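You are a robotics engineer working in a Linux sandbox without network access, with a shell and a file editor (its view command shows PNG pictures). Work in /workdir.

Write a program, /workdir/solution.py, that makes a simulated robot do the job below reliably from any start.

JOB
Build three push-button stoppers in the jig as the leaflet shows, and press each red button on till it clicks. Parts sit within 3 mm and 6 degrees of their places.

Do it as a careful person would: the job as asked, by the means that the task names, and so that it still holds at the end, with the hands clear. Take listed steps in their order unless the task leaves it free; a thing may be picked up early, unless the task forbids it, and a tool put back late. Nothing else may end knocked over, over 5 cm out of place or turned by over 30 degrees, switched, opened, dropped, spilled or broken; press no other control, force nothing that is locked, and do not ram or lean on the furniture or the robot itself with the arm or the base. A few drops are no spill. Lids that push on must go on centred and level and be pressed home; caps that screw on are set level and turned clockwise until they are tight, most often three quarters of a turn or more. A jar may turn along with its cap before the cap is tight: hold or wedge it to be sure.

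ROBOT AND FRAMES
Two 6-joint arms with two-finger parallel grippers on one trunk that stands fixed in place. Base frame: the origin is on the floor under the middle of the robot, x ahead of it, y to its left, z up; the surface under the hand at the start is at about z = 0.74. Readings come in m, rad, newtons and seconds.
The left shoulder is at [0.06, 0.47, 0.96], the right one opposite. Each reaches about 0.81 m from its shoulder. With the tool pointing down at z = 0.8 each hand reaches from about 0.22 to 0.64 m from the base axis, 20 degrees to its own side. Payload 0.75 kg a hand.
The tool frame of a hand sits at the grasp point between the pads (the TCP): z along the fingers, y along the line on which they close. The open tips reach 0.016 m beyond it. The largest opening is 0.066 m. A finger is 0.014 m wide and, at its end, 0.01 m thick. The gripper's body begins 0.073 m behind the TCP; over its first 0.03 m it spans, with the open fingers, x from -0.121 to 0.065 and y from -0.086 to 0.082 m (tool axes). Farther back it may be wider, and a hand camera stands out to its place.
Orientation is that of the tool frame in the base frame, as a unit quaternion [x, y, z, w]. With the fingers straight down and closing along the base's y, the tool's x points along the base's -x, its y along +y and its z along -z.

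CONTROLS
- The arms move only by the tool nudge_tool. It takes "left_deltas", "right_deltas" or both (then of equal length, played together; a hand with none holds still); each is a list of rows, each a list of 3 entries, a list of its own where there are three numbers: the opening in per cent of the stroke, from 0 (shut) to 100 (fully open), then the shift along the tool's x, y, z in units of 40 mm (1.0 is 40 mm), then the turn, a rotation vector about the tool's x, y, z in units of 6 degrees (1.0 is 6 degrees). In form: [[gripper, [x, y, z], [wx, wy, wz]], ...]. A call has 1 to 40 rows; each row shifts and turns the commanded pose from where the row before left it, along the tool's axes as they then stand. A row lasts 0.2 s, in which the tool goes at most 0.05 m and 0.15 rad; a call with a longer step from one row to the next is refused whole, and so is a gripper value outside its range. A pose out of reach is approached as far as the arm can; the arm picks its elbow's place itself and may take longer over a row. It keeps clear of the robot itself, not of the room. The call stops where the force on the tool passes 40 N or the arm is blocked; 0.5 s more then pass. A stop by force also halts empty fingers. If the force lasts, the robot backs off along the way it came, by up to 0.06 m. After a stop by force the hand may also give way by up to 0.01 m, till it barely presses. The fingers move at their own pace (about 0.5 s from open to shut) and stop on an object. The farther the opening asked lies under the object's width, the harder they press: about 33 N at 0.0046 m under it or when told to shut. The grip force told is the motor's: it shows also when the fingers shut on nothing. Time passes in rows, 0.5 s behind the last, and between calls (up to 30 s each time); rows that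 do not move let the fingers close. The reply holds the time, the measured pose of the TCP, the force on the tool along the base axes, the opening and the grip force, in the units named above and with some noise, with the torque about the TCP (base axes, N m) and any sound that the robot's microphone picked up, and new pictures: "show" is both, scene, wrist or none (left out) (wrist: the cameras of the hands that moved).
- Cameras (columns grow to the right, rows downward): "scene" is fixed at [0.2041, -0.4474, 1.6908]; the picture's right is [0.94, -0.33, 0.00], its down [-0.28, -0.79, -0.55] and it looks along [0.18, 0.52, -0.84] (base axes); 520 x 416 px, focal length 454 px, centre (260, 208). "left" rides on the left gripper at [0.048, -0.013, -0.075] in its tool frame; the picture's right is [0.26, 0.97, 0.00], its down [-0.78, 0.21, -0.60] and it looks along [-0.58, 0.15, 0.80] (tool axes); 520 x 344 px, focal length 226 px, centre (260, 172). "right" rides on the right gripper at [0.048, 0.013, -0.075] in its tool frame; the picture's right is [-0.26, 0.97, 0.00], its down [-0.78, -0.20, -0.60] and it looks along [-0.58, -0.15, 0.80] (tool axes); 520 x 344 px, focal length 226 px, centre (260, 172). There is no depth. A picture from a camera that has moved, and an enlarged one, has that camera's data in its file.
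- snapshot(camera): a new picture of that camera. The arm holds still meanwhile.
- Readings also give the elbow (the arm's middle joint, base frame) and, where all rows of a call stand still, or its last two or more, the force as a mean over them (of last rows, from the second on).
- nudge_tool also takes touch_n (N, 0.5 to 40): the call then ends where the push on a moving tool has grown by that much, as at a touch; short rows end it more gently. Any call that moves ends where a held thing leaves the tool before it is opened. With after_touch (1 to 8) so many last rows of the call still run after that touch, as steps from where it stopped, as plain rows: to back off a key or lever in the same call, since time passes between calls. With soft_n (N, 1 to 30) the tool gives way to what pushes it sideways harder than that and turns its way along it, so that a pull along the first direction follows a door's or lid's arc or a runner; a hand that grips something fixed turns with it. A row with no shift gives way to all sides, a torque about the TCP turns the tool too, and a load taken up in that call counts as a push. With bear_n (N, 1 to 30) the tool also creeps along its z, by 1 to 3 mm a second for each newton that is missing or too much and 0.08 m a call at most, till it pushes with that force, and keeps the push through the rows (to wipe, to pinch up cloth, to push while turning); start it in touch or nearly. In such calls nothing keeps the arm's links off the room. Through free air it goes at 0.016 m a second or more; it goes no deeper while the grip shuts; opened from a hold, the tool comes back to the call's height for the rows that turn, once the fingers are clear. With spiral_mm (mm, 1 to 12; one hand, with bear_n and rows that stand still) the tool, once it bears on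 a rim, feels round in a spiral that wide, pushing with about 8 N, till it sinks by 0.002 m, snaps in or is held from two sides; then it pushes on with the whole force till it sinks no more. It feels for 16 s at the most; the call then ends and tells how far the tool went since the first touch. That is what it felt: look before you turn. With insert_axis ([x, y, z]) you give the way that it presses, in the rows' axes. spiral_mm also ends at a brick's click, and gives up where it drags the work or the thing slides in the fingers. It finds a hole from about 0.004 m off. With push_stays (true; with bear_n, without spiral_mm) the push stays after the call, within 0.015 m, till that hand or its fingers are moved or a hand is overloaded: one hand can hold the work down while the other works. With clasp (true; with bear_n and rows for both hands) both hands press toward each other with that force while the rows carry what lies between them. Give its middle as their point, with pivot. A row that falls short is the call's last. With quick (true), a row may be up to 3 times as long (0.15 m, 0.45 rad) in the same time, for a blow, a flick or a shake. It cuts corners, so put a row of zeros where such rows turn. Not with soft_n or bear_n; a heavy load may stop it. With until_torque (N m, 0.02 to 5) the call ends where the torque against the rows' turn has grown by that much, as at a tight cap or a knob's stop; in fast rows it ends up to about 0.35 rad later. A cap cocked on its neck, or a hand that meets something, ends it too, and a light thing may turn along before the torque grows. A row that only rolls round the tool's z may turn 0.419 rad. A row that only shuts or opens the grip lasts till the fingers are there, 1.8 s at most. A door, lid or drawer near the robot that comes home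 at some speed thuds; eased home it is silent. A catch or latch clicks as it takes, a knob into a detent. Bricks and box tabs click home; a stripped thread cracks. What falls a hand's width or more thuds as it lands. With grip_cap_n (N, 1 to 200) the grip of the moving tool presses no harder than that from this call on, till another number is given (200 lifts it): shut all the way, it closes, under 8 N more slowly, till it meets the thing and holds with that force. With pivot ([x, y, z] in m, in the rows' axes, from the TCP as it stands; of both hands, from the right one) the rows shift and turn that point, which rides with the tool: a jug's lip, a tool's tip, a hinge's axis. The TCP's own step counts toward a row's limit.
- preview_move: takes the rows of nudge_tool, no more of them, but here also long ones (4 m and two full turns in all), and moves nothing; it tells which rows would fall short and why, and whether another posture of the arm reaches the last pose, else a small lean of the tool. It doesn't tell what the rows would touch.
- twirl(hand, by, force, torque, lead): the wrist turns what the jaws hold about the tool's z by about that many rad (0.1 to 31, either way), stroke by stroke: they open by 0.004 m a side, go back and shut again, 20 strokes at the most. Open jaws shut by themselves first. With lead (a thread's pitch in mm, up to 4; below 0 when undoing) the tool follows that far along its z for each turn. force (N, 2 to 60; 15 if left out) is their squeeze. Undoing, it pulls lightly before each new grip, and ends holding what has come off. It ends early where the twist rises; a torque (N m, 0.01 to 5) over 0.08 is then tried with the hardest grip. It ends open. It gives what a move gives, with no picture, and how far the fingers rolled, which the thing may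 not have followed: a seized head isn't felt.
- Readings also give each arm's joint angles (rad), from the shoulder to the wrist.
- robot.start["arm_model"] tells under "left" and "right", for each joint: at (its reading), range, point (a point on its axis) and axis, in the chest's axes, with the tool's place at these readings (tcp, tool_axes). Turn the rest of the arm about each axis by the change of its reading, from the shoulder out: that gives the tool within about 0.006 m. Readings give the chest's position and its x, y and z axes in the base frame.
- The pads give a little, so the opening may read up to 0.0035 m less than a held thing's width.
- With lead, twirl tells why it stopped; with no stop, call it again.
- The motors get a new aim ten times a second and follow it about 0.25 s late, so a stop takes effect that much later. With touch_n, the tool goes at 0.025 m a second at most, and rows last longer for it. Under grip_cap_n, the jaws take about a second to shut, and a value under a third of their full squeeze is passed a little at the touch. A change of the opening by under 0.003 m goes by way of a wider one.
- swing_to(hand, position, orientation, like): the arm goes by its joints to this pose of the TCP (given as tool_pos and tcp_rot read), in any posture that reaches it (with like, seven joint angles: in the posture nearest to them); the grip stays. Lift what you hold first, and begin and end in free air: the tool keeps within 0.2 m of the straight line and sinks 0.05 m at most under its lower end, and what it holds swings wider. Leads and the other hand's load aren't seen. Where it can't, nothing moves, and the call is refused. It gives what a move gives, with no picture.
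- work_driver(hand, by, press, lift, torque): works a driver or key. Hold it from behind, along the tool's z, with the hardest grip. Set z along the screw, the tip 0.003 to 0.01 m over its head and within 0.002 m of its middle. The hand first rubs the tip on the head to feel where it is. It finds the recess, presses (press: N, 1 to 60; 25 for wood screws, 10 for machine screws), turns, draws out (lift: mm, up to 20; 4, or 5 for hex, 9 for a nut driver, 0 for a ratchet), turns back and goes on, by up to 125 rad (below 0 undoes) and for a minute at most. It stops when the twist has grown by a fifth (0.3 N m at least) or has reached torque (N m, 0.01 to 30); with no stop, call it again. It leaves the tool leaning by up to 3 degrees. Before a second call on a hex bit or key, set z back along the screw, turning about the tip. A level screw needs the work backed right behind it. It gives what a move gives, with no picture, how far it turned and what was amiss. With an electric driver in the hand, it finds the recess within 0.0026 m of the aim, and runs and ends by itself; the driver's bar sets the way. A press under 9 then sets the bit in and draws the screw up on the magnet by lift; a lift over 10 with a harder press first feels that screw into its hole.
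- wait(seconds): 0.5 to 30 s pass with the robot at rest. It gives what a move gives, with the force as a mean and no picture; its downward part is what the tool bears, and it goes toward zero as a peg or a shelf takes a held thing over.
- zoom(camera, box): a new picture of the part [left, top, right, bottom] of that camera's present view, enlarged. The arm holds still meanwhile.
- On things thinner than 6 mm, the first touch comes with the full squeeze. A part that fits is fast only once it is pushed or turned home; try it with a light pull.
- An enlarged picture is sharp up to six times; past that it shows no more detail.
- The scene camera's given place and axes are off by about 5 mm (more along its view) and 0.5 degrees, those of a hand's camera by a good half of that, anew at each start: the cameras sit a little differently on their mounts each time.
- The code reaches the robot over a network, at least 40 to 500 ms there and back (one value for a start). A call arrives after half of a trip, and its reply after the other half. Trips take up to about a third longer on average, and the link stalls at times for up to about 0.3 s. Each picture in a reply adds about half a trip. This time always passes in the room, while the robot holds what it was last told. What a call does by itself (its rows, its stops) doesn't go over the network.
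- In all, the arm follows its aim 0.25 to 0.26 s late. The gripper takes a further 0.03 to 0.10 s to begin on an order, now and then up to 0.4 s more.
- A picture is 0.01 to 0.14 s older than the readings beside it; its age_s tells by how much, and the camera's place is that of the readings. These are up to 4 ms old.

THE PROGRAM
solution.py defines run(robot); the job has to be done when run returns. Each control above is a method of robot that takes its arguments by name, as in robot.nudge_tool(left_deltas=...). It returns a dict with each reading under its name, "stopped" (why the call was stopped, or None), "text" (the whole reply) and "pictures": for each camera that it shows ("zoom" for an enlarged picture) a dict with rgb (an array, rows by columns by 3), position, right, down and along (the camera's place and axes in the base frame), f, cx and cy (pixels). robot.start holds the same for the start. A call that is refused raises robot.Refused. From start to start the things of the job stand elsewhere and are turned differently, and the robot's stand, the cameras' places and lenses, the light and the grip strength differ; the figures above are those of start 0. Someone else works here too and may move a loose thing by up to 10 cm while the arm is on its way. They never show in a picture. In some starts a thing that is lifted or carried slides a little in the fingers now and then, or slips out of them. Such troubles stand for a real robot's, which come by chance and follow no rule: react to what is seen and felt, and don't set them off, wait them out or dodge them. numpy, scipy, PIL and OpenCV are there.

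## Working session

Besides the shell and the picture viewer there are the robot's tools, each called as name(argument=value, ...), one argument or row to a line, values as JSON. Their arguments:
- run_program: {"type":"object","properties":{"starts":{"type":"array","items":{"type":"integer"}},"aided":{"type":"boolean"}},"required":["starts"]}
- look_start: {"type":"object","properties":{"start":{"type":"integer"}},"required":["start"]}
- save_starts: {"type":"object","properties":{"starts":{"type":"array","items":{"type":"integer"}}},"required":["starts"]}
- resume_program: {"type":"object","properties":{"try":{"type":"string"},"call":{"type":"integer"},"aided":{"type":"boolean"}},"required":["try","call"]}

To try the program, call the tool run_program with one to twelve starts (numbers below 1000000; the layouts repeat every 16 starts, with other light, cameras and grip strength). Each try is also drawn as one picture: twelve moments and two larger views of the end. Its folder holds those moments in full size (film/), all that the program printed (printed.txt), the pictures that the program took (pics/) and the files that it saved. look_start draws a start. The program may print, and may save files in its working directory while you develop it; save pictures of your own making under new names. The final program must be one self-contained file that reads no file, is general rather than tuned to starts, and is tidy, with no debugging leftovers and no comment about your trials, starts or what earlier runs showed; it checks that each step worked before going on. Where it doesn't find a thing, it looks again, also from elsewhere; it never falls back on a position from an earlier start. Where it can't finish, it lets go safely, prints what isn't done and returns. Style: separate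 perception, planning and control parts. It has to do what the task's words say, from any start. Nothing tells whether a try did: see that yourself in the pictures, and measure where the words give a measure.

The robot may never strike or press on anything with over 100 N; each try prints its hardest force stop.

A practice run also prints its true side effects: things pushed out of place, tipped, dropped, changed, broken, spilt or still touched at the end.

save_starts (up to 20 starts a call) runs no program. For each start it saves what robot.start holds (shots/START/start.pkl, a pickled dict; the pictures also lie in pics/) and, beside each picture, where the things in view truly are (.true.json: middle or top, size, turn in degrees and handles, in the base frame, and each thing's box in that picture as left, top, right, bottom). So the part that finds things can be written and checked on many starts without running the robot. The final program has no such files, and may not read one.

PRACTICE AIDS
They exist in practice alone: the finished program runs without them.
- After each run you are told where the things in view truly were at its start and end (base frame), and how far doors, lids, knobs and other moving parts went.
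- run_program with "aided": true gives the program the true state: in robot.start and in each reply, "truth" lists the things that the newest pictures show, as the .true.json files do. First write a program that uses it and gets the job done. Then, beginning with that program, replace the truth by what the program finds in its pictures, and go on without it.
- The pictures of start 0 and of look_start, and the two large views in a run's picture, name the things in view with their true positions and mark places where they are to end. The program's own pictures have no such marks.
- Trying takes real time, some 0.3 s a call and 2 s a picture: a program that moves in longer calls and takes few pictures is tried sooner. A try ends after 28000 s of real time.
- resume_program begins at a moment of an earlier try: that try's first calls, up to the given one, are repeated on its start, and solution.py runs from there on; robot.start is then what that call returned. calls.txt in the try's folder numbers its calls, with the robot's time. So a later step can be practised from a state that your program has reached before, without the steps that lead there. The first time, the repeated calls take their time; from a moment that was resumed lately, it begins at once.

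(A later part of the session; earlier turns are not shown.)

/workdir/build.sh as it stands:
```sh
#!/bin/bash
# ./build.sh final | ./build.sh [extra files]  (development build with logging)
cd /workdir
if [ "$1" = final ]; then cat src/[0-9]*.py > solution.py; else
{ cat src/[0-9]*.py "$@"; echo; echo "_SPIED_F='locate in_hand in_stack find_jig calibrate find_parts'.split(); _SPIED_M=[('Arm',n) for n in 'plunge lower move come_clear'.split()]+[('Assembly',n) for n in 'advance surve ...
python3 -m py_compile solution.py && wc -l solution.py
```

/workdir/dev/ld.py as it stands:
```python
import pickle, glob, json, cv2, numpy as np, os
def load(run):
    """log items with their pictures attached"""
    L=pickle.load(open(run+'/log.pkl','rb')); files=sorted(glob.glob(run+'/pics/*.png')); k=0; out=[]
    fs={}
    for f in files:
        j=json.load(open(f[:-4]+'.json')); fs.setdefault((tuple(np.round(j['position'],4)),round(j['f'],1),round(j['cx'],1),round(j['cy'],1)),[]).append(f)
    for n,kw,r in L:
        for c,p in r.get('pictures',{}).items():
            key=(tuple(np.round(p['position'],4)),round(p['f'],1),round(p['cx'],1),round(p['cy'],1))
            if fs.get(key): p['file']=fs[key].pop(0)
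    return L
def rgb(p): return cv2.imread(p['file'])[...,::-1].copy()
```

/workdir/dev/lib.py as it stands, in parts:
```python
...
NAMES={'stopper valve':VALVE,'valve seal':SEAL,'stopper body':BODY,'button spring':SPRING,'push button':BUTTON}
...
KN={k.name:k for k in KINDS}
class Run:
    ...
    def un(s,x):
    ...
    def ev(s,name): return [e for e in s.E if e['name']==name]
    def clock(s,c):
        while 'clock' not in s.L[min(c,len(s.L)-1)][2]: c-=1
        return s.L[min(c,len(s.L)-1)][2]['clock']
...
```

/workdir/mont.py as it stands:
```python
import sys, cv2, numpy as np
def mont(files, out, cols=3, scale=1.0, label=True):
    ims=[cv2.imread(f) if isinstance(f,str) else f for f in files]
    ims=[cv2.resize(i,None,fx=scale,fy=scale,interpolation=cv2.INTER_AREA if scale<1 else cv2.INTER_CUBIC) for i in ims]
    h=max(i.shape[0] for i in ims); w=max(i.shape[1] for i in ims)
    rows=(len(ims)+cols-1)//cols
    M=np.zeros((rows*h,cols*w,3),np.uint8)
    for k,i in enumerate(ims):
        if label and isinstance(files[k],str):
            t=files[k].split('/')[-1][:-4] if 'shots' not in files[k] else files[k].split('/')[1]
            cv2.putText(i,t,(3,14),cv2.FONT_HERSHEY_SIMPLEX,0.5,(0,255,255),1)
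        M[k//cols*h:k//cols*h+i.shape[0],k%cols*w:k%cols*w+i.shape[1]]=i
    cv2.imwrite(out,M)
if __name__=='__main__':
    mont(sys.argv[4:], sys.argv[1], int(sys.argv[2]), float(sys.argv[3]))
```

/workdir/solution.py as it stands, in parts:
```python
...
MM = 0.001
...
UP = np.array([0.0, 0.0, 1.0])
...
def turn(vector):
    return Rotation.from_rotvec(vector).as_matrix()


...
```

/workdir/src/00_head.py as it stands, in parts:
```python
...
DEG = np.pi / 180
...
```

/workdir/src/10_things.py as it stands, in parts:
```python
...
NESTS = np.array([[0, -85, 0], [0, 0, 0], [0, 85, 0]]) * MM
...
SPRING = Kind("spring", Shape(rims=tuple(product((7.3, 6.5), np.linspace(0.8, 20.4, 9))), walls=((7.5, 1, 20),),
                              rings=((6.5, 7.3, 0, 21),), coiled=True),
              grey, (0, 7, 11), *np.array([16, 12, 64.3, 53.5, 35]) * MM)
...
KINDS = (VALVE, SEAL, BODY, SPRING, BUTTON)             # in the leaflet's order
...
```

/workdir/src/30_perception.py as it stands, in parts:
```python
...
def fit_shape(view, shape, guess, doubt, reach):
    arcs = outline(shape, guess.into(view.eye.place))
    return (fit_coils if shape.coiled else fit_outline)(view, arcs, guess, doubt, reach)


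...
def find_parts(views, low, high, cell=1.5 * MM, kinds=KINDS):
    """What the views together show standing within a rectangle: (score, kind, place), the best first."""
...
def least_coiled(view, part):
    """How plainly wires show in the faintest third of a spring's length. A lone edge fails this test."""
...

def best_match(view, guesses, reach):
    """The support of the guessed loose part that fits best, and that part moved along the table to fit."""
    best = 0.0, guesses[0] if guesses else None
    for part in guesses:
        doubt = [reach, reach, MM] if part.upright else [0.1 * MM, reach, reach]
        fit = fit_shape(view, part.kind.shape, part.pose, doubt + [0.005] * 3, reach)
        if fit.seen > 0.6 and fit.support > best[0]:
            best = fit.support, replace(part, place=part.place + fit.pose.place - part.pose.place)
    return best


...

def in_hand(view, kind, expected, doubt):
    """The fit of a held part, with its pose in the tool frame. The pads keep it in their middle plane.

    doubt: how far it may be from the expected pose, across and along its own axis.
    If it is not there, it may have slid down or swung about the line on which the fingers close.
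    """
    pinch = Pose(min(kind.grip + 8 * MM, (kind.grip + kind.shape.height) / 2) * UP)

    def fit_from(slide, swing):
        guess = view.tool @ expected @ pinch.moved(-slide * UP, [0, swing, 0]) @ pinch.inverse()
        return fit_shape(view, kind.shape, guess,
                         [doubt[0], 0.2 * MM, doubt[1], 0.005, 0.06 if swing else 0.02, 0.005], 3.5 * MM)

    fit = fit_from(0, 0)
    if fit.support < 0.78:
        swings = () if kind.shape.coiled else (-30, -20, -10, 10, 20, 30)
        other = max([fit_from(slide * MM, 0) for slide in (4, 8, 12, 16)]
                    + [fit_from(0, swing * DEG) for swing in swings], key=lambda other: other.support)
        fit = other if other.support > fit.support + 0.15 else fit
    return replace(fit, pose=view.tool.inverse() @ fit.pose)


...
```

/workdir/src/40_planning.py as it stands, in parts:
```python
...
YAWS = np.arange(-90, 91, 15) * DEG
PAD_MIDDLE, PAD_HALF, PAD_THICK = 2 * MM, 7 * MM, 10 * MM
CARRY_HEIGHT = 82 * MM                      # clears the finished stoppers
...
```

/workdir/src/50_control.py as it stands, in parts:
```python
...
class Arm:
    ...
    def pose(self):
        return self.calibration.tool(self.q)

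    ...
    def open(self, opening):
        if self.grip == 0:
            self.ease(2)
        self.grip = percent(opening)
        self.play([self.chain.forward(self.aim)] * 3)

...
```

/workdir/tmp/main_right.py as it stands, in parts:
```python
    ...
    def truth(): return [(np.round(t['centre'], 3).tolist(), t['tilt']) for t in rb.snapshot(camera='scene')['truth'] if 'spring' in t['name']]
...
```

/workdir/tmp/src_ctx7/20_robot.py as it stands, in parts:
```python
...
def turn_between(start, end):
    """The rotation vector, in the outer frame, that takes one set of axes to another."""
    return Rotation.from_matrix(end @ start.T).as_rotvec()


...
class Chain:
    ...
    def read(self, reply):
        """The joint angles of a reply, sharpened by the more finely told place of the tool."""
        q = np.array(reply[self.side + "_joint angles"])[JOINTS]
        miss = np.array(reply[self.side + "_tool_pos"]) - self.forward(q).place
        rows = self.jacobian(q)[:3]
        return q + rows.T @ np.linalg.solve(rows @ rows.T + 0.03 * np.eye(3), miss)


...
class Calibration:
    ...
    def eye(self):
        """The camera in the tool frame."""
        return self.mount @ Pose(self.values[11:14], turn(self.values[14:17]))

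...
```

run_program(
  starts=[3,10,18,21,8,12],
  aided=true,
)

```text
start 3: the program ran to its end; ended at 1434 s after 613 calls; force stops 0; side effects: none; picture: runs/035_start3/film.png
truly, at the start (base frame, m): stopper valve middle [0.268, 0.215, 0.765], turned 121.0 degrees; valve seal middle [0.328, 0.319, 0.746], turned 58.0 degrees; stopper body middle [0.5, 0.028, 0.76], turned 75.0 degrees; button spring middle [0.294, -0.188, 0.751], turned 165.0 degrees; stopper valve middle [0.613, 0.359, 0.765], turned 157.0 degrees; valve seal middle [0.491, 0.178, 0.746], turned 65.0 degrees; stopper body middle [0.442, -0.154, 0.76], turned -104.0 degrees; button spring middle [0.444, -0.236, 0.751], turned 160.0 degrees; stopper valve middle [0.336, 0.476, 0.765], turned 36.0 degrees; valve seal middle [0.413, 0.247, 0.746], turned 101.0 degrees; stopper body middle [0.316, 0.123, 0.76], turned 111.0 degrees; button spring middle [0.261, -0.078, 0.751], turned 163.0 degrees; push button middle [0.569, -0.127, 0.746], turned -152.0 degrees; push button middle [0.299, 0.039, 0.746], turned 120.0 degrees; push button middle [0.367, -0.243, 0.746], turned 77.0 degrees
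truly, at the end (base frame, m): stopper body middle [0.39, 0.04, 0.781], turned 66.0 degrees; button spring middle [0.389, 0.04, 0.786], turned 171.0 degrees; valve seal middle [0.391, -0.045, 0.764], turned 41.0 degrees; stopper body middle [0.391, -0.045, 0.781], turned -92.0 degrees; button spring middle [0.39, 0.123, 0.786], turned -175.0 degrees; stopper body middle [0.389, 0.125, 0.781], turned 120.0 degrees; push button middle [0.391, 0.04, 0.804], turned -128.0 degrees; push button middle [0.39, 0.124, 0.804], turned 120.0 degrees; push button middle [0.39, -0.045, 0.804], turned 92.0 degrees; ribbed pressure screw middle [0.325, 0.615, 0.753], turned -90.0 degrees; blue handled key middle [0.54, 0.595, 0.779], turned 0.0 degrees; screw base middle [0.37, 0.74, 0.758], turned -90.0 degrees; silvered liner middle [0.54, 0.73, 0.829], turned 90.0 degrees
knocked at 135
All three stoppers are built and clicked.
calls 614 real 1516 cpu 175

start 10: the program ran to its end; ended at 1302 s after 602 calls; force stops 0; side effects: none; picture: runs/035_start10/film.png
truly, at the start (base frame, m): stopper valve middle [0.341, 0.061, 0.765], turned -159.0 degrees; valve seal middle [0.529, 0.181, 0.746], turned 81.0 degrees; stopper body middle [0.568, 0.055, 0.76], turned 98.0 degrees; button spring middle [0.487, -0.272, 0.751], turned -69.0 degrees; stopper valve middle [0.444, 0.187, 0.765], turned -99.0 degrees; valve seal middle [0.343, -0.019, 0.746], turned 165.0 degrees; stopper body middle [0.633, 0.203, 0.76], turned 48.0 degrees; button spring middle [0.333, -0.181, 0.751], turned 178.0 degrees; stopper valve middle [0.486, 0.368, 0.765], turned -110.0 degrees; valve seal middle [0.344, 0.212, 0.746], turned -91.0 degrees; stopper body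 middle [0.535, -0.172, 0.76], turned 64.0 degrees; button spring middle [0.62, -0.133, 0.751], turned -136.0 degrees; push button middle [0.562, -0.09, 0.746], turned 85.0 degrees; push button middle [0.458, -0.364, 0.746], turned 7.0 degrees; push button middle [0.414, -0.205, 0.746], turned 35.0 degrees
truly, at the end (base frame, m): valve seal middle [0.439, -0.009, 0.764], turned 61.0 degrees; stopper body middle [0.44, 0.076, 0.781], turned 89.0 degrees; stopper body middle [0.439, -0.009, 0.781], turned 23.0 degrees; button spring middle [0.441, 0.075, 0.786], turned -165.0 degrees; stopper valve middle [0.441, 0.076, 0.779], turned -144.0 degrees; stopper body middle [0.44, -0.096, 0.781], turned 76.0 degrees; push button middle [0.441, 0.076, 0.804], turned 87.0 degrees; push button middle [0.44, -0.01, 0.804], turned 42.0 degrees; push button middle [0.44, -0.096, 0.804], turned 43.0 degrees; ribbed pressure screw middle [0.375, 0.565, 0.753], turned -90.0 degrees; screw base middle [0.42, 0.69, 0.758], turned -90.0 degrees; blue handled key middle [0.59, 0.545, 0.779], turned 0.0 degrees; silvered liner middle [0.59, 0.68, 0.829], turned 90.0 degrees
knocked at 113
All three stoppers are built and clicked.
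calls 603 real 1398 cpu 168

start 18: the program ran to its end; ended at 1476 s after 669 calls; force stops 0; side effects: none; picture: runs/035_start18/film.png
truly, at the start (base frame, m): stopper valve middle [0.524, 0.384, 0.765], turned 162.0 degrees; valve seal middle [0.27, 0.181, 0.746], turned 91.0 degrees; stopper body middle [0.462, 0.1, 0.76], turned -16.0 degrees; button spring middle [0.362, -0.147, 0.751], turned 171.0 degrees; stopper valve middle [0.433, 0.347, 0.765], turned 11.0 degrees; valve seal middle [0.344, 0.503, 0.746], turned -147.0 degrees; stopper body middle [0.482, 0.006, 0.76], turned -139.0 degrees; button spring middle [0.471, -0.223, 0.751], turned -115.0 degrees; stopper valve middle [0.532, 0.224, 0.765], turned 70.0 degrees; valve seal middle [0.433, 0.267, 0.746], turned -107.0 degrees; stopper body middle [0.467, -0.129, 0.76], turned -145.0 degrees; button spring middle [0.377, -0.198, 0.751], turned 103.0 degrees; push button middle [0.298, -0.201, 0.746], turned 42.0 degrees; push button middle [0.243, 0.072, 0.746], turned 39.0 degrees; push button middle [0.247, -0.301, 0.746], turned 79.0 degrees; leaflet middle [0.735, 0.094, 0.873], turned -84.0 degrees
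truly, at the end (base frame, m): stopper valve middle [0.34, 0.174, 0.779], turned 126.0 degrees; stopper body middle [0.34, 0.174, 0.781], turned -21.0 degrees; stopper valve middle [0.34, 0.091, 0.779], turned -22.0 degrees; stopper body middle [0.339, 0.091, 0.781], turned -145.0 degrees; button spring middle [0.339, 0.09, 0.786], turned 108.0 degrees; stopper valve middle [0.34, 0.005, 0.779], turned 39.0 degrees; valve seal middle [0.34, 0.09, 0.764], turned -130.0 degrees; stopper body middle [0.34, 0.004, 0.781], turned -125.0 degrees; push button middle [0.34, 0.091, 0.804], turned 13.0 degrees; push button middle [0.34, 0.174, 0.804], turned -2.0 degrees; push button middle [0.34, 0.005, 0.804], turned 67.0 degrees; blue handled key middle [0.49, 0.645, 0.779], turned 0.0 degrees; screw base middle [0.32, 0.79, 0.758], turned -90.0 degrees; silvered liner middle [0.49, 0.78, 0.829], turned 90.0 degrees
knocked at 163
All three stoppers are built and clicked.
calls 670 real 1574 cpu 187

start 21: the program ran to its end; ended at 1503 s after 663 calls; force stops 0; side effects: none; picture: runs/035_start21/film.png
truly, at the start (base frame, m): stopper valve middle [0.379, 0.394, 0.765], turned 59.0 degrees; valve seal middle [0.304, 0.271, 0.746], turned -29.0 degrees; stopper body middle [0.302, 0.137, 0.76], turned -74.0 degrees; button spring middle [0.344, -0.23, 0.751], turned 162.0 degrees; stopper valve middle [0.406, 0.292, 0.765], turned -106.0 degrees; valve seal middle [0.459, 0.448, 0.746], turned -72.0 degrees; stopper body middle [0.509, 0.082, 0.76], turned -156.0 degrees; button spring middle [0.629, -0.085, 0.751], turned 160.0 degrees; stopper valve middle [0.597, 0.5, 0.765], turned -175.0 degrees; valve seal middle [0.672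, 0.26, 0.746], turned -169.0 degrees; stopper body middle [0.553, -0.067, 0.76], turned -177.0 degrees; button spring middle [0.442, -0.196, 0.751], turned -9.0 degrees; push button middle [0.329, -0.151, 0.746], turned -159.0 degrees; push button middle [0.393, -0.127, 0.746], turned -174.0 degrees; push button middle [0.315, 0.06, 0.746], turned 83.0 degrees; leaflet middle [0.766, -0.02, 0.873], turned -86.0 degrees
truly, at the end (base frame, m): stopper body middle [0.389, 0.09, 0.781], turned -88.0 degrees; valve seal middle [0.39, 0.09, 0.764], turned -120.0 degrees; stopper body middle [0.391, 0.174, 0.781], turned -156.0 degrees; button spring middle [0.39, 0.09, 0.786], turned 180.0 degrees; stopper body middle [0.391, 0.006, 0.781], turned -161.0 degrees; push button middle [0.39, 0.09, 0.804], turned -134.0 degrees; push button middle [0.391, 0.175, 0.804], turned 55.0 degrees; ribbed pressure screw middle [0.325, 0.665, 0.753], turned -90.0 degrees; blue handled key middle [0.54, 0.645, 0.779], turned 0.0 degrees; screw base middle [0.37, 0.79, 0.758], turned -90.0 degrees; silvered liner middle [0.54, 0.78, 0.829], turned 90.0 degrees
knocked at 132
Looking again, as no seal has arrived in the nest.
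All three stoppers are built and clicked.
calls 664 real 1560 cpu 226

start 8: the program ran to its end; ended at 1313 s after 654 calls; force stops 0; side effects: none; picture: runs/035_start8/film.png
truly, at the start (base frame, m): stopper valve middle [0.299, 0.335, 0.765], turned -7.0 degrees; valve seal middle [0.543, 0.415, 0.746], turned -176.0 degrees; stopper body middle [0.272, 0.14, 0.76], turned 150.0 degrees; button spring middle [0.312, 0.037, 0.751], turned 153.0 degrees; stopper valve middle [0.455, 0.241, 0.765], turned 17.0 degrees; valve seal middle [0.494, 0.009, 0.746], turned 49.0 degrees; stopper body middle [0.597, -0.146, 0.76], turned -12.0 degrees; button spring middle [0.28, -0.262, 0.751], turned 179.0 degrees; stopper valve middle [0.487, 0.099, 0.765], turned -102.0 degrees; valve seal middle [0.453, 0.309, 0.746], turned 84.0 degrees; stopper body middle [0.585, 0.032, 0.76], turned 179.0 degrees; button spring middle [0.579, -0.025, 0.751], turned 164.0 degrees; push button middle [0.386, -0.327, 0.746], turned -42.0 degrees; push button middle [0.343, -0.171, 0.746], turned -71.0 degrees; push button middle [0.546, -0.259, 0.746], turned -101.0 degrees
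truly, at the end (base frame, m): stopper body middle [0.389, 0.126, 0.781], turned 146.0 degrees; button spring middle [0.39, 0.124, 0.786], turned -58.0 degrees; stopper body middle [0.39, 0.039, 0.781], turned 16.0 degrees; push button middle [0.39, 0.125, 0.804], turned -94.0 degrees; ribbed pressure screw middle [0.325, 0.615, 0.753], turned -90.0 degrees; blue handled key middle [0.54, 0.595, 0.779], turned 0.0 degrees; screw base middle [0.37, 0.74, 0.758], turned -90.0 degrees; silvered liner middle [0.54, 0.73, 0.829], turned 90.0 degrees
knocked at 115
Looking again, as there is no spring in the fingers.
All three stoppers are built and clicked.
calls 655 real 1501 cpu 210

start 12: the program ran to its end; ended at 1286 s after 597 calls; force stops 0; side effects: none; picture: runs/035_start12/film.png
truly, at the start (base frame, m): stopper valve middle [0.335, 0.158, 0.765], turned 62.0 degrees; valve seal middle [0.376, 0.361, 0.746], turned -42.0 degrees; stopper body middle [0.481, 0.254, 0.76], turned 124.0 degrees; button spring middle [0.544, -0.076, 0.751], turned 87.0 degrees; stopper valve middle [0.31, 0.062, 0.765], turned -63.0 degrees; valve seal middle [0.436, 0.139, 0.746], turned -19.0 degrees; stopper body middle [0.514, 0.04, 0.76], turned 107.0 degrees; button spring middle [0.286, -0.146, 0.751], turned -155.0 degrees; stopper valve middle [0.533, 0.132, 0.765], turned 4.0 degrees; valve seal middle [0.252, 0.338, 0.746], turned -148.0 degrees; stopper body middle [0.547, -0.254, 0.76], turned 1.0 degrees; button spring middle [0.397, -0.327, 0.751], turned -68.0 degrees; push button middle [0.583, -0.414, 0.746], turned -132.0 degrees; push button middle [0.521, -0.129, 0.746], turned 18.0 degrees; push button middle [0.449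, -0.24, 0.746], turned -135.0 degrees
truly, at the end (base frame, m): stopper body middle [0.391, 0.025, 0.781], turned 97.0 degrees; valve seal middle [0.39, -0.06, 0.764], turned -37.0 degrees; stopper body middle [0.39, -0.06, 0.781], turned 91.0 degrees; stopper valve middle [0.391, -0.06, 0.779], turned -19.0 degrees; push button middle [0.391, 0.025, 0.804], turned 38.0 degrees; screw base middle [0.37, 0.64, 0.758], turned -90.0 degrees; silvered liner middle [0.54, 0.63, 0.829], turned 90.0 degrees; blue handled key middle [0.54, 0.495, 0.779], turned 0.0 degrees
knocked at 114
All three stoppers are built and clicked.
calls 598 real 1352 cpu 180
```

```bash
cd /workdir; cat > tmp/r4.py <<'EOF'
exec(open('dev/lib.py').read())
R=Run(sys.argv[1]); R.truth(150,SPRING)
for e in R.ev('carry_out'):
    if 'err' not in e: continue
    w=R.un(e['args'][0][1]); k=w.part.kind; print(e['err'],e['call'],e['end'],w.side,k.name,w.part.place*1e3,w.part.fallen,w.spot*1e3,[round(np.degrees(np.arcsin(-p.axes[2,0]))) for p in(w.pick,w.put)])
    ims=[]
    for c in range(e['call'],e['end']):
        n,kw,r=R.L[c]
        if n=='zoom':
            print('  ',c,round(R.clock(c)),[(np.round(p*1e3,1).tolist(),t) for p,t in R.truth(c,k)]); ims.append(cv2.resize(rgb(list(r['pictures'].values())[0])[...,::-1],(390,258)))
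        elif w.side+'_grip_width' in r: print('  ',c,n,round(R.clock(c)),round(r[w.side+'_grip_width']*1e3,1),np.array(r[w.side+'_tool_pos'])*1e3,r.get('heard') or '',r['stopped'] or '')
    for f in R.ev('in_hand'):
        if e['call']<=f['call']<=e['end']: o=R.un(f['out']); print('   in_hand',f['call'],round(o.support,2),o.pose.place*1e3,turn_between(np.eye(3),o.pose.axes)/DEG)
    ims=ims[:8]; ims+=[ims[0]*0]*(-len(ims)%4); cv2.imwrite(sys.argv[2],np.vstack([np.hstack(ims[i:i+4]) for i in range(0,len(ims),4)]))
EOF
python3 tmp/r4.py runs/035_start21 tmp/a.png; python3 tmp/r4.py runs/035_start8 tmp/b.png
```

```text
Setback('no seal has arrived in the nest') 294 309 left seal [ 67.  359.5   0. ] None [-0.05  0.14 26.  ] [0, 0]
   294 nudge_tool 751 32.9 [457.4 449.9 841.8]  
   295 swing_to 752 32.9 [457.6 449.9 841.9]  
   296 752 [([0.0, 86.0, 18.0], 0), ([69.0, 358.0, 0.0], 0), ([282.0, 170.0, 0.0], 0)]
   297 nudge_tool 754 32.9 [460.  447.7 788.9]  
   298 nudge_tool 755 32.9 [458.9 447.7 788.6]  
   299 nudge_tool 757 32.9 [461.  447.7 763.8]  
   300 nudge_tool 759 15.0 [461.  448.  763.6]  
   301 759 [([0.0, 86.0, 18.0], 0), ([69.0, 358.0, 0.0], 0), ([282.0, 170.0, 0.0], 0)]
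   302 nudge_tool 762 0.1 [460.5 449.3 843. ]  stopped in row 7 (left hand): the held thing left the tool; the commanded pose is now the measured one
   303 nudge_tool 767 66.0 [396.8  91.3 876. ]  
   304 swing_to 768 66.0 [394.   91.3 872. ]  
   305 768 [([0.0, 86.0, 18.0], 0), ([68.0, 359.0, 0.0], 0), ([282.0, 170.0, 0.0], 0)]
   306 nudge_tool 773 66.0 [391.5  92.9 880.3]  
   307 swing_to 774 66.0 [391.5  93.  880.4]  
   308 774 [([0.0, 86.0, 18.0], 0), ([68.0, 359.0, 0.0], 0), ([282.0, 170.0, 0.0], 0)]
   in_hand 302 0.94 [ 2.7   0.19 21.98] [  0.   179.96  -0.03]
Setback('there is no spring in the fingers') 395 402 right spring [192.05 -63.19  -0.02] None [ 0.12 85.01 53.5 ] [32, 32]
   395 nudge_tool 813 32.1 [547.5 -52.4 831.3]  
   396 swing_to 813 32.1 [548.5 -51.2 832.6]  
   397 813 [([-80.0, 43.0, -2.0], 90), ([-83.0, -346.0, -2.0], 90), ([189.0, -65.0, 0.0], 0)]
   398 nudge_tool 816 32.1 [578.7 -26.7 794.2]  
   399 nudge_tool 817 32.1 [580.  -26.1 794.9]  
   400 nudge_tool 818 32.1 [580.1 -24.1 770.7]  
   401 nudge_tool 821 0.1 [579.9 -23.7 770.9]  
```

View /workdir/tmp/a.png

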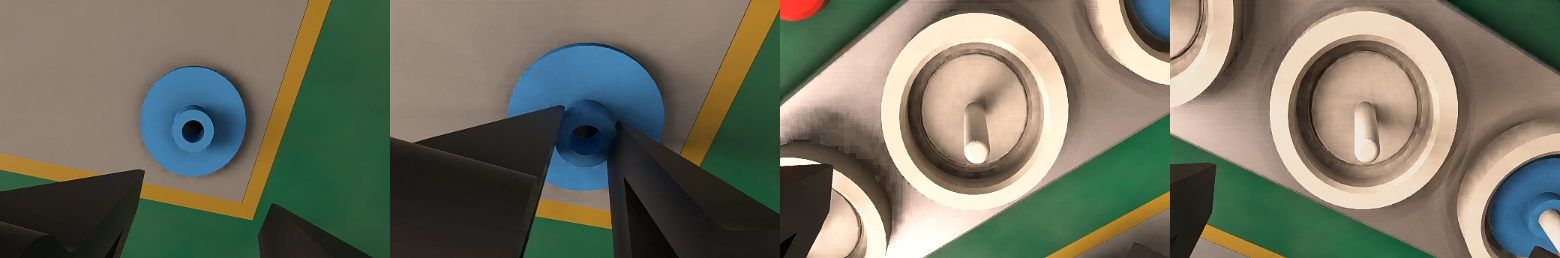

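View /workdir/tmp/b.png

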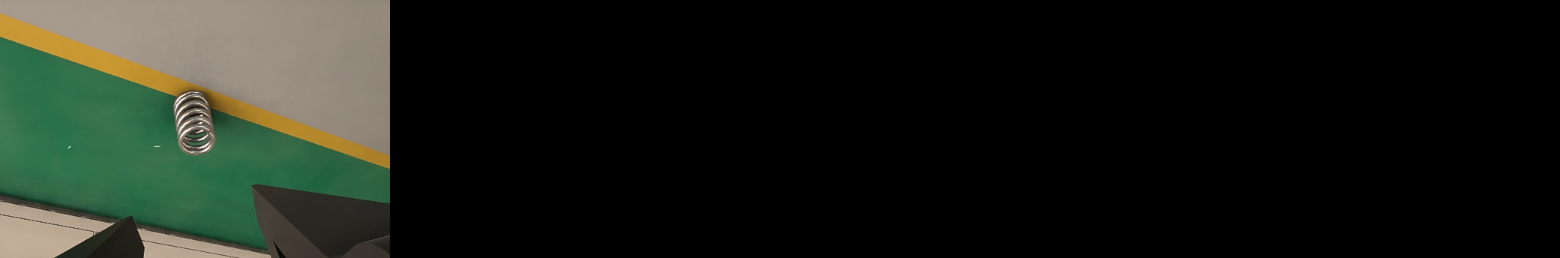

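```bash
cd /workdir && cat > tmp/r5.py <<'EOF'
exec(open('dev/lib.py').read())
R=Run(sys.argv[1]); R.truth(150,SPRING); last=None
for c in range(int(sys.argv[2]),int(sys.argv[3])):
    if R.L[c][0] in('zoom','snapshot'):
        T=[(np.round(p*1e3).astype(int).tolist(),t) for p,t in R.truth(c,KN[sys.argv[4]])]
        if T!=last: print(c,T); last=T
EOF
python3 tmp/r5.py runs/035_start8 395 440 spring; grep -l "left the tool" runs/*/printed.txt 2>/dev/null | head; python3 - <<'EOF'
import glob,pickle
n=0
for f in sorted(glob.glob('/workdir/runs/0[23]*/log.pkl')):
    L=pickle.load(open(f,'rb'))
    for c,(nm,kw,r) in enumerate(L):
        if 'left the tool' in (r.get('stopped') or ''): print(f,c,r['stopped'][:40],r.get('heard'))
EOF
```

```text
397 [([-80, 43, -2], 90), ([-83, -346, -2], 90), ([189, -65, 0], 0)]
408 [([-80, 43, -2], 90), ([-83, -346, -2], 90), ([142, -136, -3], 90)]
runs/014_start0/printed.txt
/workdir/runs/035_start21/log.pkl 302 stopped in row 7 (left hand): the held t None
```

```bash
cd /workdir && cat > tmp/r6.py <<'EOF'
exec(open('dev/lib.py').read())
D={k.name:[] for k in KINDS}
for run in sorted(glob.glob('runs/030_*')+glob.glob('runs/035_*')+glob.glob('runs/028_*')):
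    try: R=Run(run); R.truth(150,SPRING)
    except Exception as e: continue
    last={}
    for c,(n,kw,r) in enumerate(R.L):
        if n=='zoom':
            for t in r.get('truth') or []:
                k=NAMES.get(t['name'])
                if not k: continue
                p=np.array(t['centre'])-R.J
                for i,ne in enumerate(NESTS):
                    if np.linalg.norm((p-ne)[:2])<.008: last[k.name,i]=(np.linalg.norm((p-ne)[:2])*1e3,min(t['tilt'],180-t['tilt']),p[2]*1e3)
    for (k,i),v in last.items(): D[k].append(v)
for k,v in D.items(): v=np.array(v); print(k,len(v),'off',np.percentile(v[:,0],[50,90,100]),'tilt',np.percentile(v[:,1],[50,90,100]),'z',v[:,2].min(),v[:,2].max())
EOF
python3 tmp/r6.py
```

```text
valve 72 off [1.   1.   1.41] tilt [0. 0. 0.] z 39.000000000000036 39.000000000000036
seal 72 off [1.   1.37 1.41] tilt [0. 0. 0.] z 24.00000000000002 24.00000000000002
body 72 off [1.   1.41 1.41] tilt [0. 0. 0.] z 41.000000000000036 41.000000000000036
spring 72 off [1.   1.41 2.24] tilt [0. 0. 0.] z 46.00000000000004 46.00000000000004
button 72 off [1.   1.   1.41] tilt [0. 0. 0.] z 64.00000000000006 64.00000000000006
```

```bash
cd /workdir && python3 - <<'EOF'
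s=open('src/30_perception.py').read()
a=s.index('def best_match('); b=s.index('def in_hand(')
s=s[:a]+'''def matches(view, guesses, reach, enough):
    """The guesses at a loose part that the view bears out: (support, part moved to fit), the best first."""
    found = []
    for part in guesses:
        doubt = [reach, reach, MM] if part.upright else [0.1 * MM, reach, reach]
        fit = fit_shape(view, part.kind.shape, part.pose, doubt + [0.005] * 3, reach)
        if fit.seen > 0.6 and fit.support > enough:
            found.append((fit.support, replace(part, place=part.place + fit.pose.place - part.pose.place)))
    return sorted(found, key=lambda item: -item[0])


def search_near(view, part):
    """The matches of such a part within about three centimetres of its place."""
    if not part.kind.shape.coiled:
        found = find_parts([view], part.place[:2] - 60 * MM, part.place[:2] + 60 * MM, MM, [part.kind])
        places = [place for _, _, place in found if np.linalg.norm(place - part.place) < 30 * MM][:1]
        return matches(view, [replace(part, place=place) for place in places], 4 * MM, 0.45)
    if part.upright:
        shifts = [np.zeros(3)] + [turn(angle * DEG * UP) @ [20 * MM, 0, 0] for angle in range(0, 360, 60)]
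        return matches(view, [replace(part, place=part.place + shift) for shift in shifts], 12 * MM, 0.65)
    found = [(0, part)]
    for twists, reach, enough in ((range(-80, 81, 20), 30 * MM, 0), (range(-15, 16, 5), 3 * MM, 0.4)):
        guesses = [replace(best, fallen=best.fallen + twist * DEG) for _, best in found for twist in twists]
        found = matches(view, guesses, reach, enough)[:1]
    return [(support, best) for support, best in found if least_coiled(view, best) > 0.3]


def locate(view, *guesses):
    """The loose part that the view shows near one of the guessed ones, or None."""
    found = [match for guess in guesses for match in search_near(view, guess)]
    return max(found, key=lambda item: item[0])[1] if found else None


'''+s[b:]
open('src/30_perception.py','w').write(s)
EOF
./build.sh final; awk 'length>120{print FILENAME": "FNR}' solution.py; cat > tmp/unused.py <<'EOF'
import ast,re,collections
src=open('solution.py').read(); t=ast.parse(src)
use=collections.Counter([n.id for n in ast.walk(t) if isinstance(n,ast.Name) and isinstance(n.ctx,ast.Load)]+[n.attr for n in ast.walk(t) if isinstance(n,ast.Attribute) and isinstance(n.ctx,ast.Load)])
for n in ast.walk(t):
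    if isinstance(n,(ast.FunctionDef,ast.ClassDef)) and not use[n.name] and not n.name.startswith('__'): print('unused def',n.name)
    if isinstance(n,ast.alias) and not use[n.asname or n.name]: print('unused import',n.name)
    if isinstance(n,ast.Name) and isinstance(n.ctx,ast.Store) and not use[n.id] and n.id!='_': print('unused name',n.id,n.lineno)
    if isinstance(n,ast.Attribute) and isinstance(n.ctx,ast.Store) and not use[n.attr]: print('unused attr',n.attr)
    if isinstance(n,ast.FunctionDef):
        ld={x.id for x in ast.walk(n) if isinstance(x,ast.Name) and isinstance(x.ctx,ast.Load)}
        for x in ast.walk(n):
            if isinstance(x,ast.Name) and isinstance(x.ctx,ast.Store) and x.id not in ld and x.id!='_': print('unused local',n.name,x.id)
        for a in n.args.args:
            if a.arg not in ld and a.arg not in('self','cls'): print('unused arg',n.name,a.arg)
EOF
python3 tmp/unused.py; sed -n '/^class Planner/,/^# =====/p' solution.py
```

```text
1514 solution.py
unused arg black b
unused def run
unused name PAD_THICK 808
class Planner:
    """Chooses the next transfer for the table as it now stands."""

    def __init__(self, calibrations, parts, stacks):
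        self.calibrations, self.parts, self.stacks = calibrations, parts, stacks
        self.known = {}

    def room(self, side, points, beside):
        """How far points stay from the robot's own base and from every thing but the one they are beside."""
        things = np.array([(*part.place[:2], part.radius, part.kind.shape.height)
                           for part in self.parts if part is not beside]
                          + [(*stack.nest[:2], NEST.radius, stack.height)
                             for stack in self.stacks if stack is not beside])
        across = np.linalg.norm(points[:, None, :2] - things[:, :2], axis=2) - things[:, 2]
        plate = np.max(np.c_[np.abs(points[:, :2]) - PLATE, points[:, 2] - 8 * MM], axis=1)
        slab = np.max(self.calibrations[side].base.into(points)[:, ::2] - BASE_CORNER, axis=1)
        return min(np.maximum(across, points[:, None, 2] - things[:, 3]).min(), plate.min(), slab.min())

    def easiest(self, side, kind, foot, tilt, yaws, beside):
        """The cost and the pose of the best grasp with this tilt and one of the yaws, given as (cost, yaw)."""
        calibration, hull, options = self.calibrations[side], hand_hull(approach_opening(kind)), []
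        for cost, yaw in yaws:
            pose = grasp_pose(kind, foot, yaw, tilt)
            room = self.room(side, pose.out(hull), beside)
            if room > 0 and self.room(side, backed_off(pose, CARRY_HEIGHT).out(hull), beside) > 0:
                options.append((cost + (tilt / 0.35) ** 2 + 6 * ramp(room, 12 * MM, 0) ** 2, pose))
        best = np.inf, None
        for cost, pose in sorted(options, key=lambda option: option[0]):
            if cost < best[0]:
                cost += strain(calibration, pose)
            if cost < best[0]:
                cost += max(strain(calibration, pose.moved((CARRY_HEIGHT - foot[2]) * UP)),
                            strain(calibration, backed_off(pose, CARRY_HEIGHT)))
            best = min(best, (cost, pose), key=lambda option: option[0])
        return best

    def grasp(self, side, kind, foot, tilt, beside):
        """The cost and the pose of the best way to hold an upright part at foot with this tilt."""
        key = side, tuple(foot), tilt, id(beside)
            yaws = zip(0.3 * YAWS ** 2, heading(self.calibrations[side], foot) + YAWS)
            self.known[key] = self.easiest(side, kind, foot, tilt, yaws, beside)

    def transfer(self, side, part, spot, stack=None):
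        """The cheapest way for this arm to take a part to a spot; the part keeps its tilt in the hand."""
        best = Transfer(np.inf, side, part, None, None, spot, stack)
        for tilt in TILTS:
            if 2 * (tilt / 0.35) ** 2 < best.cost:
                put_cost, put = self.grasp(side, part.kind, spot, tilt, stack or part)
                pick_cost, pick = self.grasp(side, part.kind, part.place, tilt, part)
                if pick_cost + put_cost < best.cost:
                    best = replace(best, cost=pick_cost + put_cost, pick=pick, put=put)
        return best

    def direct(self, part, stack):
        spot = stack.place + part.kind.release * UP
        return min((self.transfer(side, part, spot, stack) for side in SIDES), key=lambda way: way.cost)

    def free_spots(self, part):
        """Spots with room for a part and the fingers, those easiest for both arms first."""
        shoulders = np.array([calibration.shoulder for calibration in self.calibrations.values()])
        spots = [np.array([x, y, 0]) for x, y in product(np.arange(-0.1, 0.2, 0.015), np.arange(-0.3, 0.3, 0.015))]
        spots = [spot for spot in spots if self.room(SIDES[0], spot[None], part) > part.kind.shape.radius + 12 * MM]
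        return sorted(spots, key=lambda spot: np.linalg.norm(shoulders - spot, axis=1).max())

    def relay(self, part, stack):
        """The first half of a way by both arms."""
        ways = []
        for spot, (first, second) in product(self.free_spots(part)[:36:3], (SIDES, SIDES[::-1])):
            way = self.transfer(first, part, spot)
            if way.cost < np.inf:
                onward = self.transfer(second, Part(part.kind, spot), stack.place + part.kind.release * UP, stack)
                ways.append(replace(way, cost=way.cost + onward.cost))
        return min(ways, key=lambda way: way.cost, default=None)

    def righting(self, part):
        """Stands a fallen part up: the hand grips across it tilted one way, and lets go tilted the other way."""
        kind, spots, ways = replace(part.kind, grip=FALLEN_GRIP), self.free_spots(part)[:200:8], []
        across = [(30 * skew ** 2, part.fallen + end + skew)
                  for end, skew in product((0, np.pi), np.arange(-24, 25, 8) * DEG)]
        for side, (pick_tilt, put_tilt) in product(SIDES, RIGHTING_TILTS):
            pick_cost, pick = self.easiest(side, kind, part.place, pick_tilt, across, part)
            lean = 90 * DEG - abs(put_tilt - pick_tilt)             # is left to it, and it rocks upright by itself
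            for spot in spots if pick else ():
                put_cost, put = self.grasp(side, kind, spot, put_tilt, part)
                ways.append(Transfer(pick_cost + put_cost + 60 * lean ** 2, side, part, pick, put,
                                     spot + kind.shape.radius * np.sin(lean) * UP))
        return min(ways, key=lambda way: way.cost, default=None)

    def delivery(self, parts, stacks):
        """The easiest transfer of the best way to share these parts out among these stacks."""
        count = min(len(parts), len(stacks))
        plan = min(([self.direct(part, stack) for part, stack in zip(some, order)]
                    for some in combinations(parts, count) for order in permutations(stacks, count)),
                   key=lambda ways: sum(min(way.cost, RELAY_COST) for way in ways))
        way = min(plan, key=lambda way: way.cost)
        if way.cost > RELAY_COST:
            relay = self.relay(way.part, way.stack)
            return relay if relay and relay.cost + RELAY_COST / 2 < way.cost else way
        return way

    def next_transfer(self, kind):
        parts = [part for part in self.parts if part.kind is kind]
        if not parts:
            raise Setback(f"no loose {kind.name} was found")
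        upright = [part for part in parts if part.upright]
        way = (self.delivery(upright, [stack for stack in self.stacks if kind not in stack.kinds]) if upright
               else self.righting(parts[0]))
        if not way or way.cost == np.inf:
            raise Setback(f"no arm can get at a {kind.name}")
        return way


# ======================================================================================
```

```bash
cd /workdir && sed -i 's/^PAD_MIDDLE, PAD_HALF, PAD_THICK = 2 \* MM, 7 \* MM, 10 \* MM/PAD_MIDDLE, PAD_HALF = 2 * MM, 7 * MM       # a pad'"'"'s middle along the tool'"'"'s x, and half its width/' src/40_planning.py && ./build.sh final && python3 tmp/unused.py && cp solution.py tmp/final_036.py
```

```text
1514 solution.py
unused arg black b
unused def run
```

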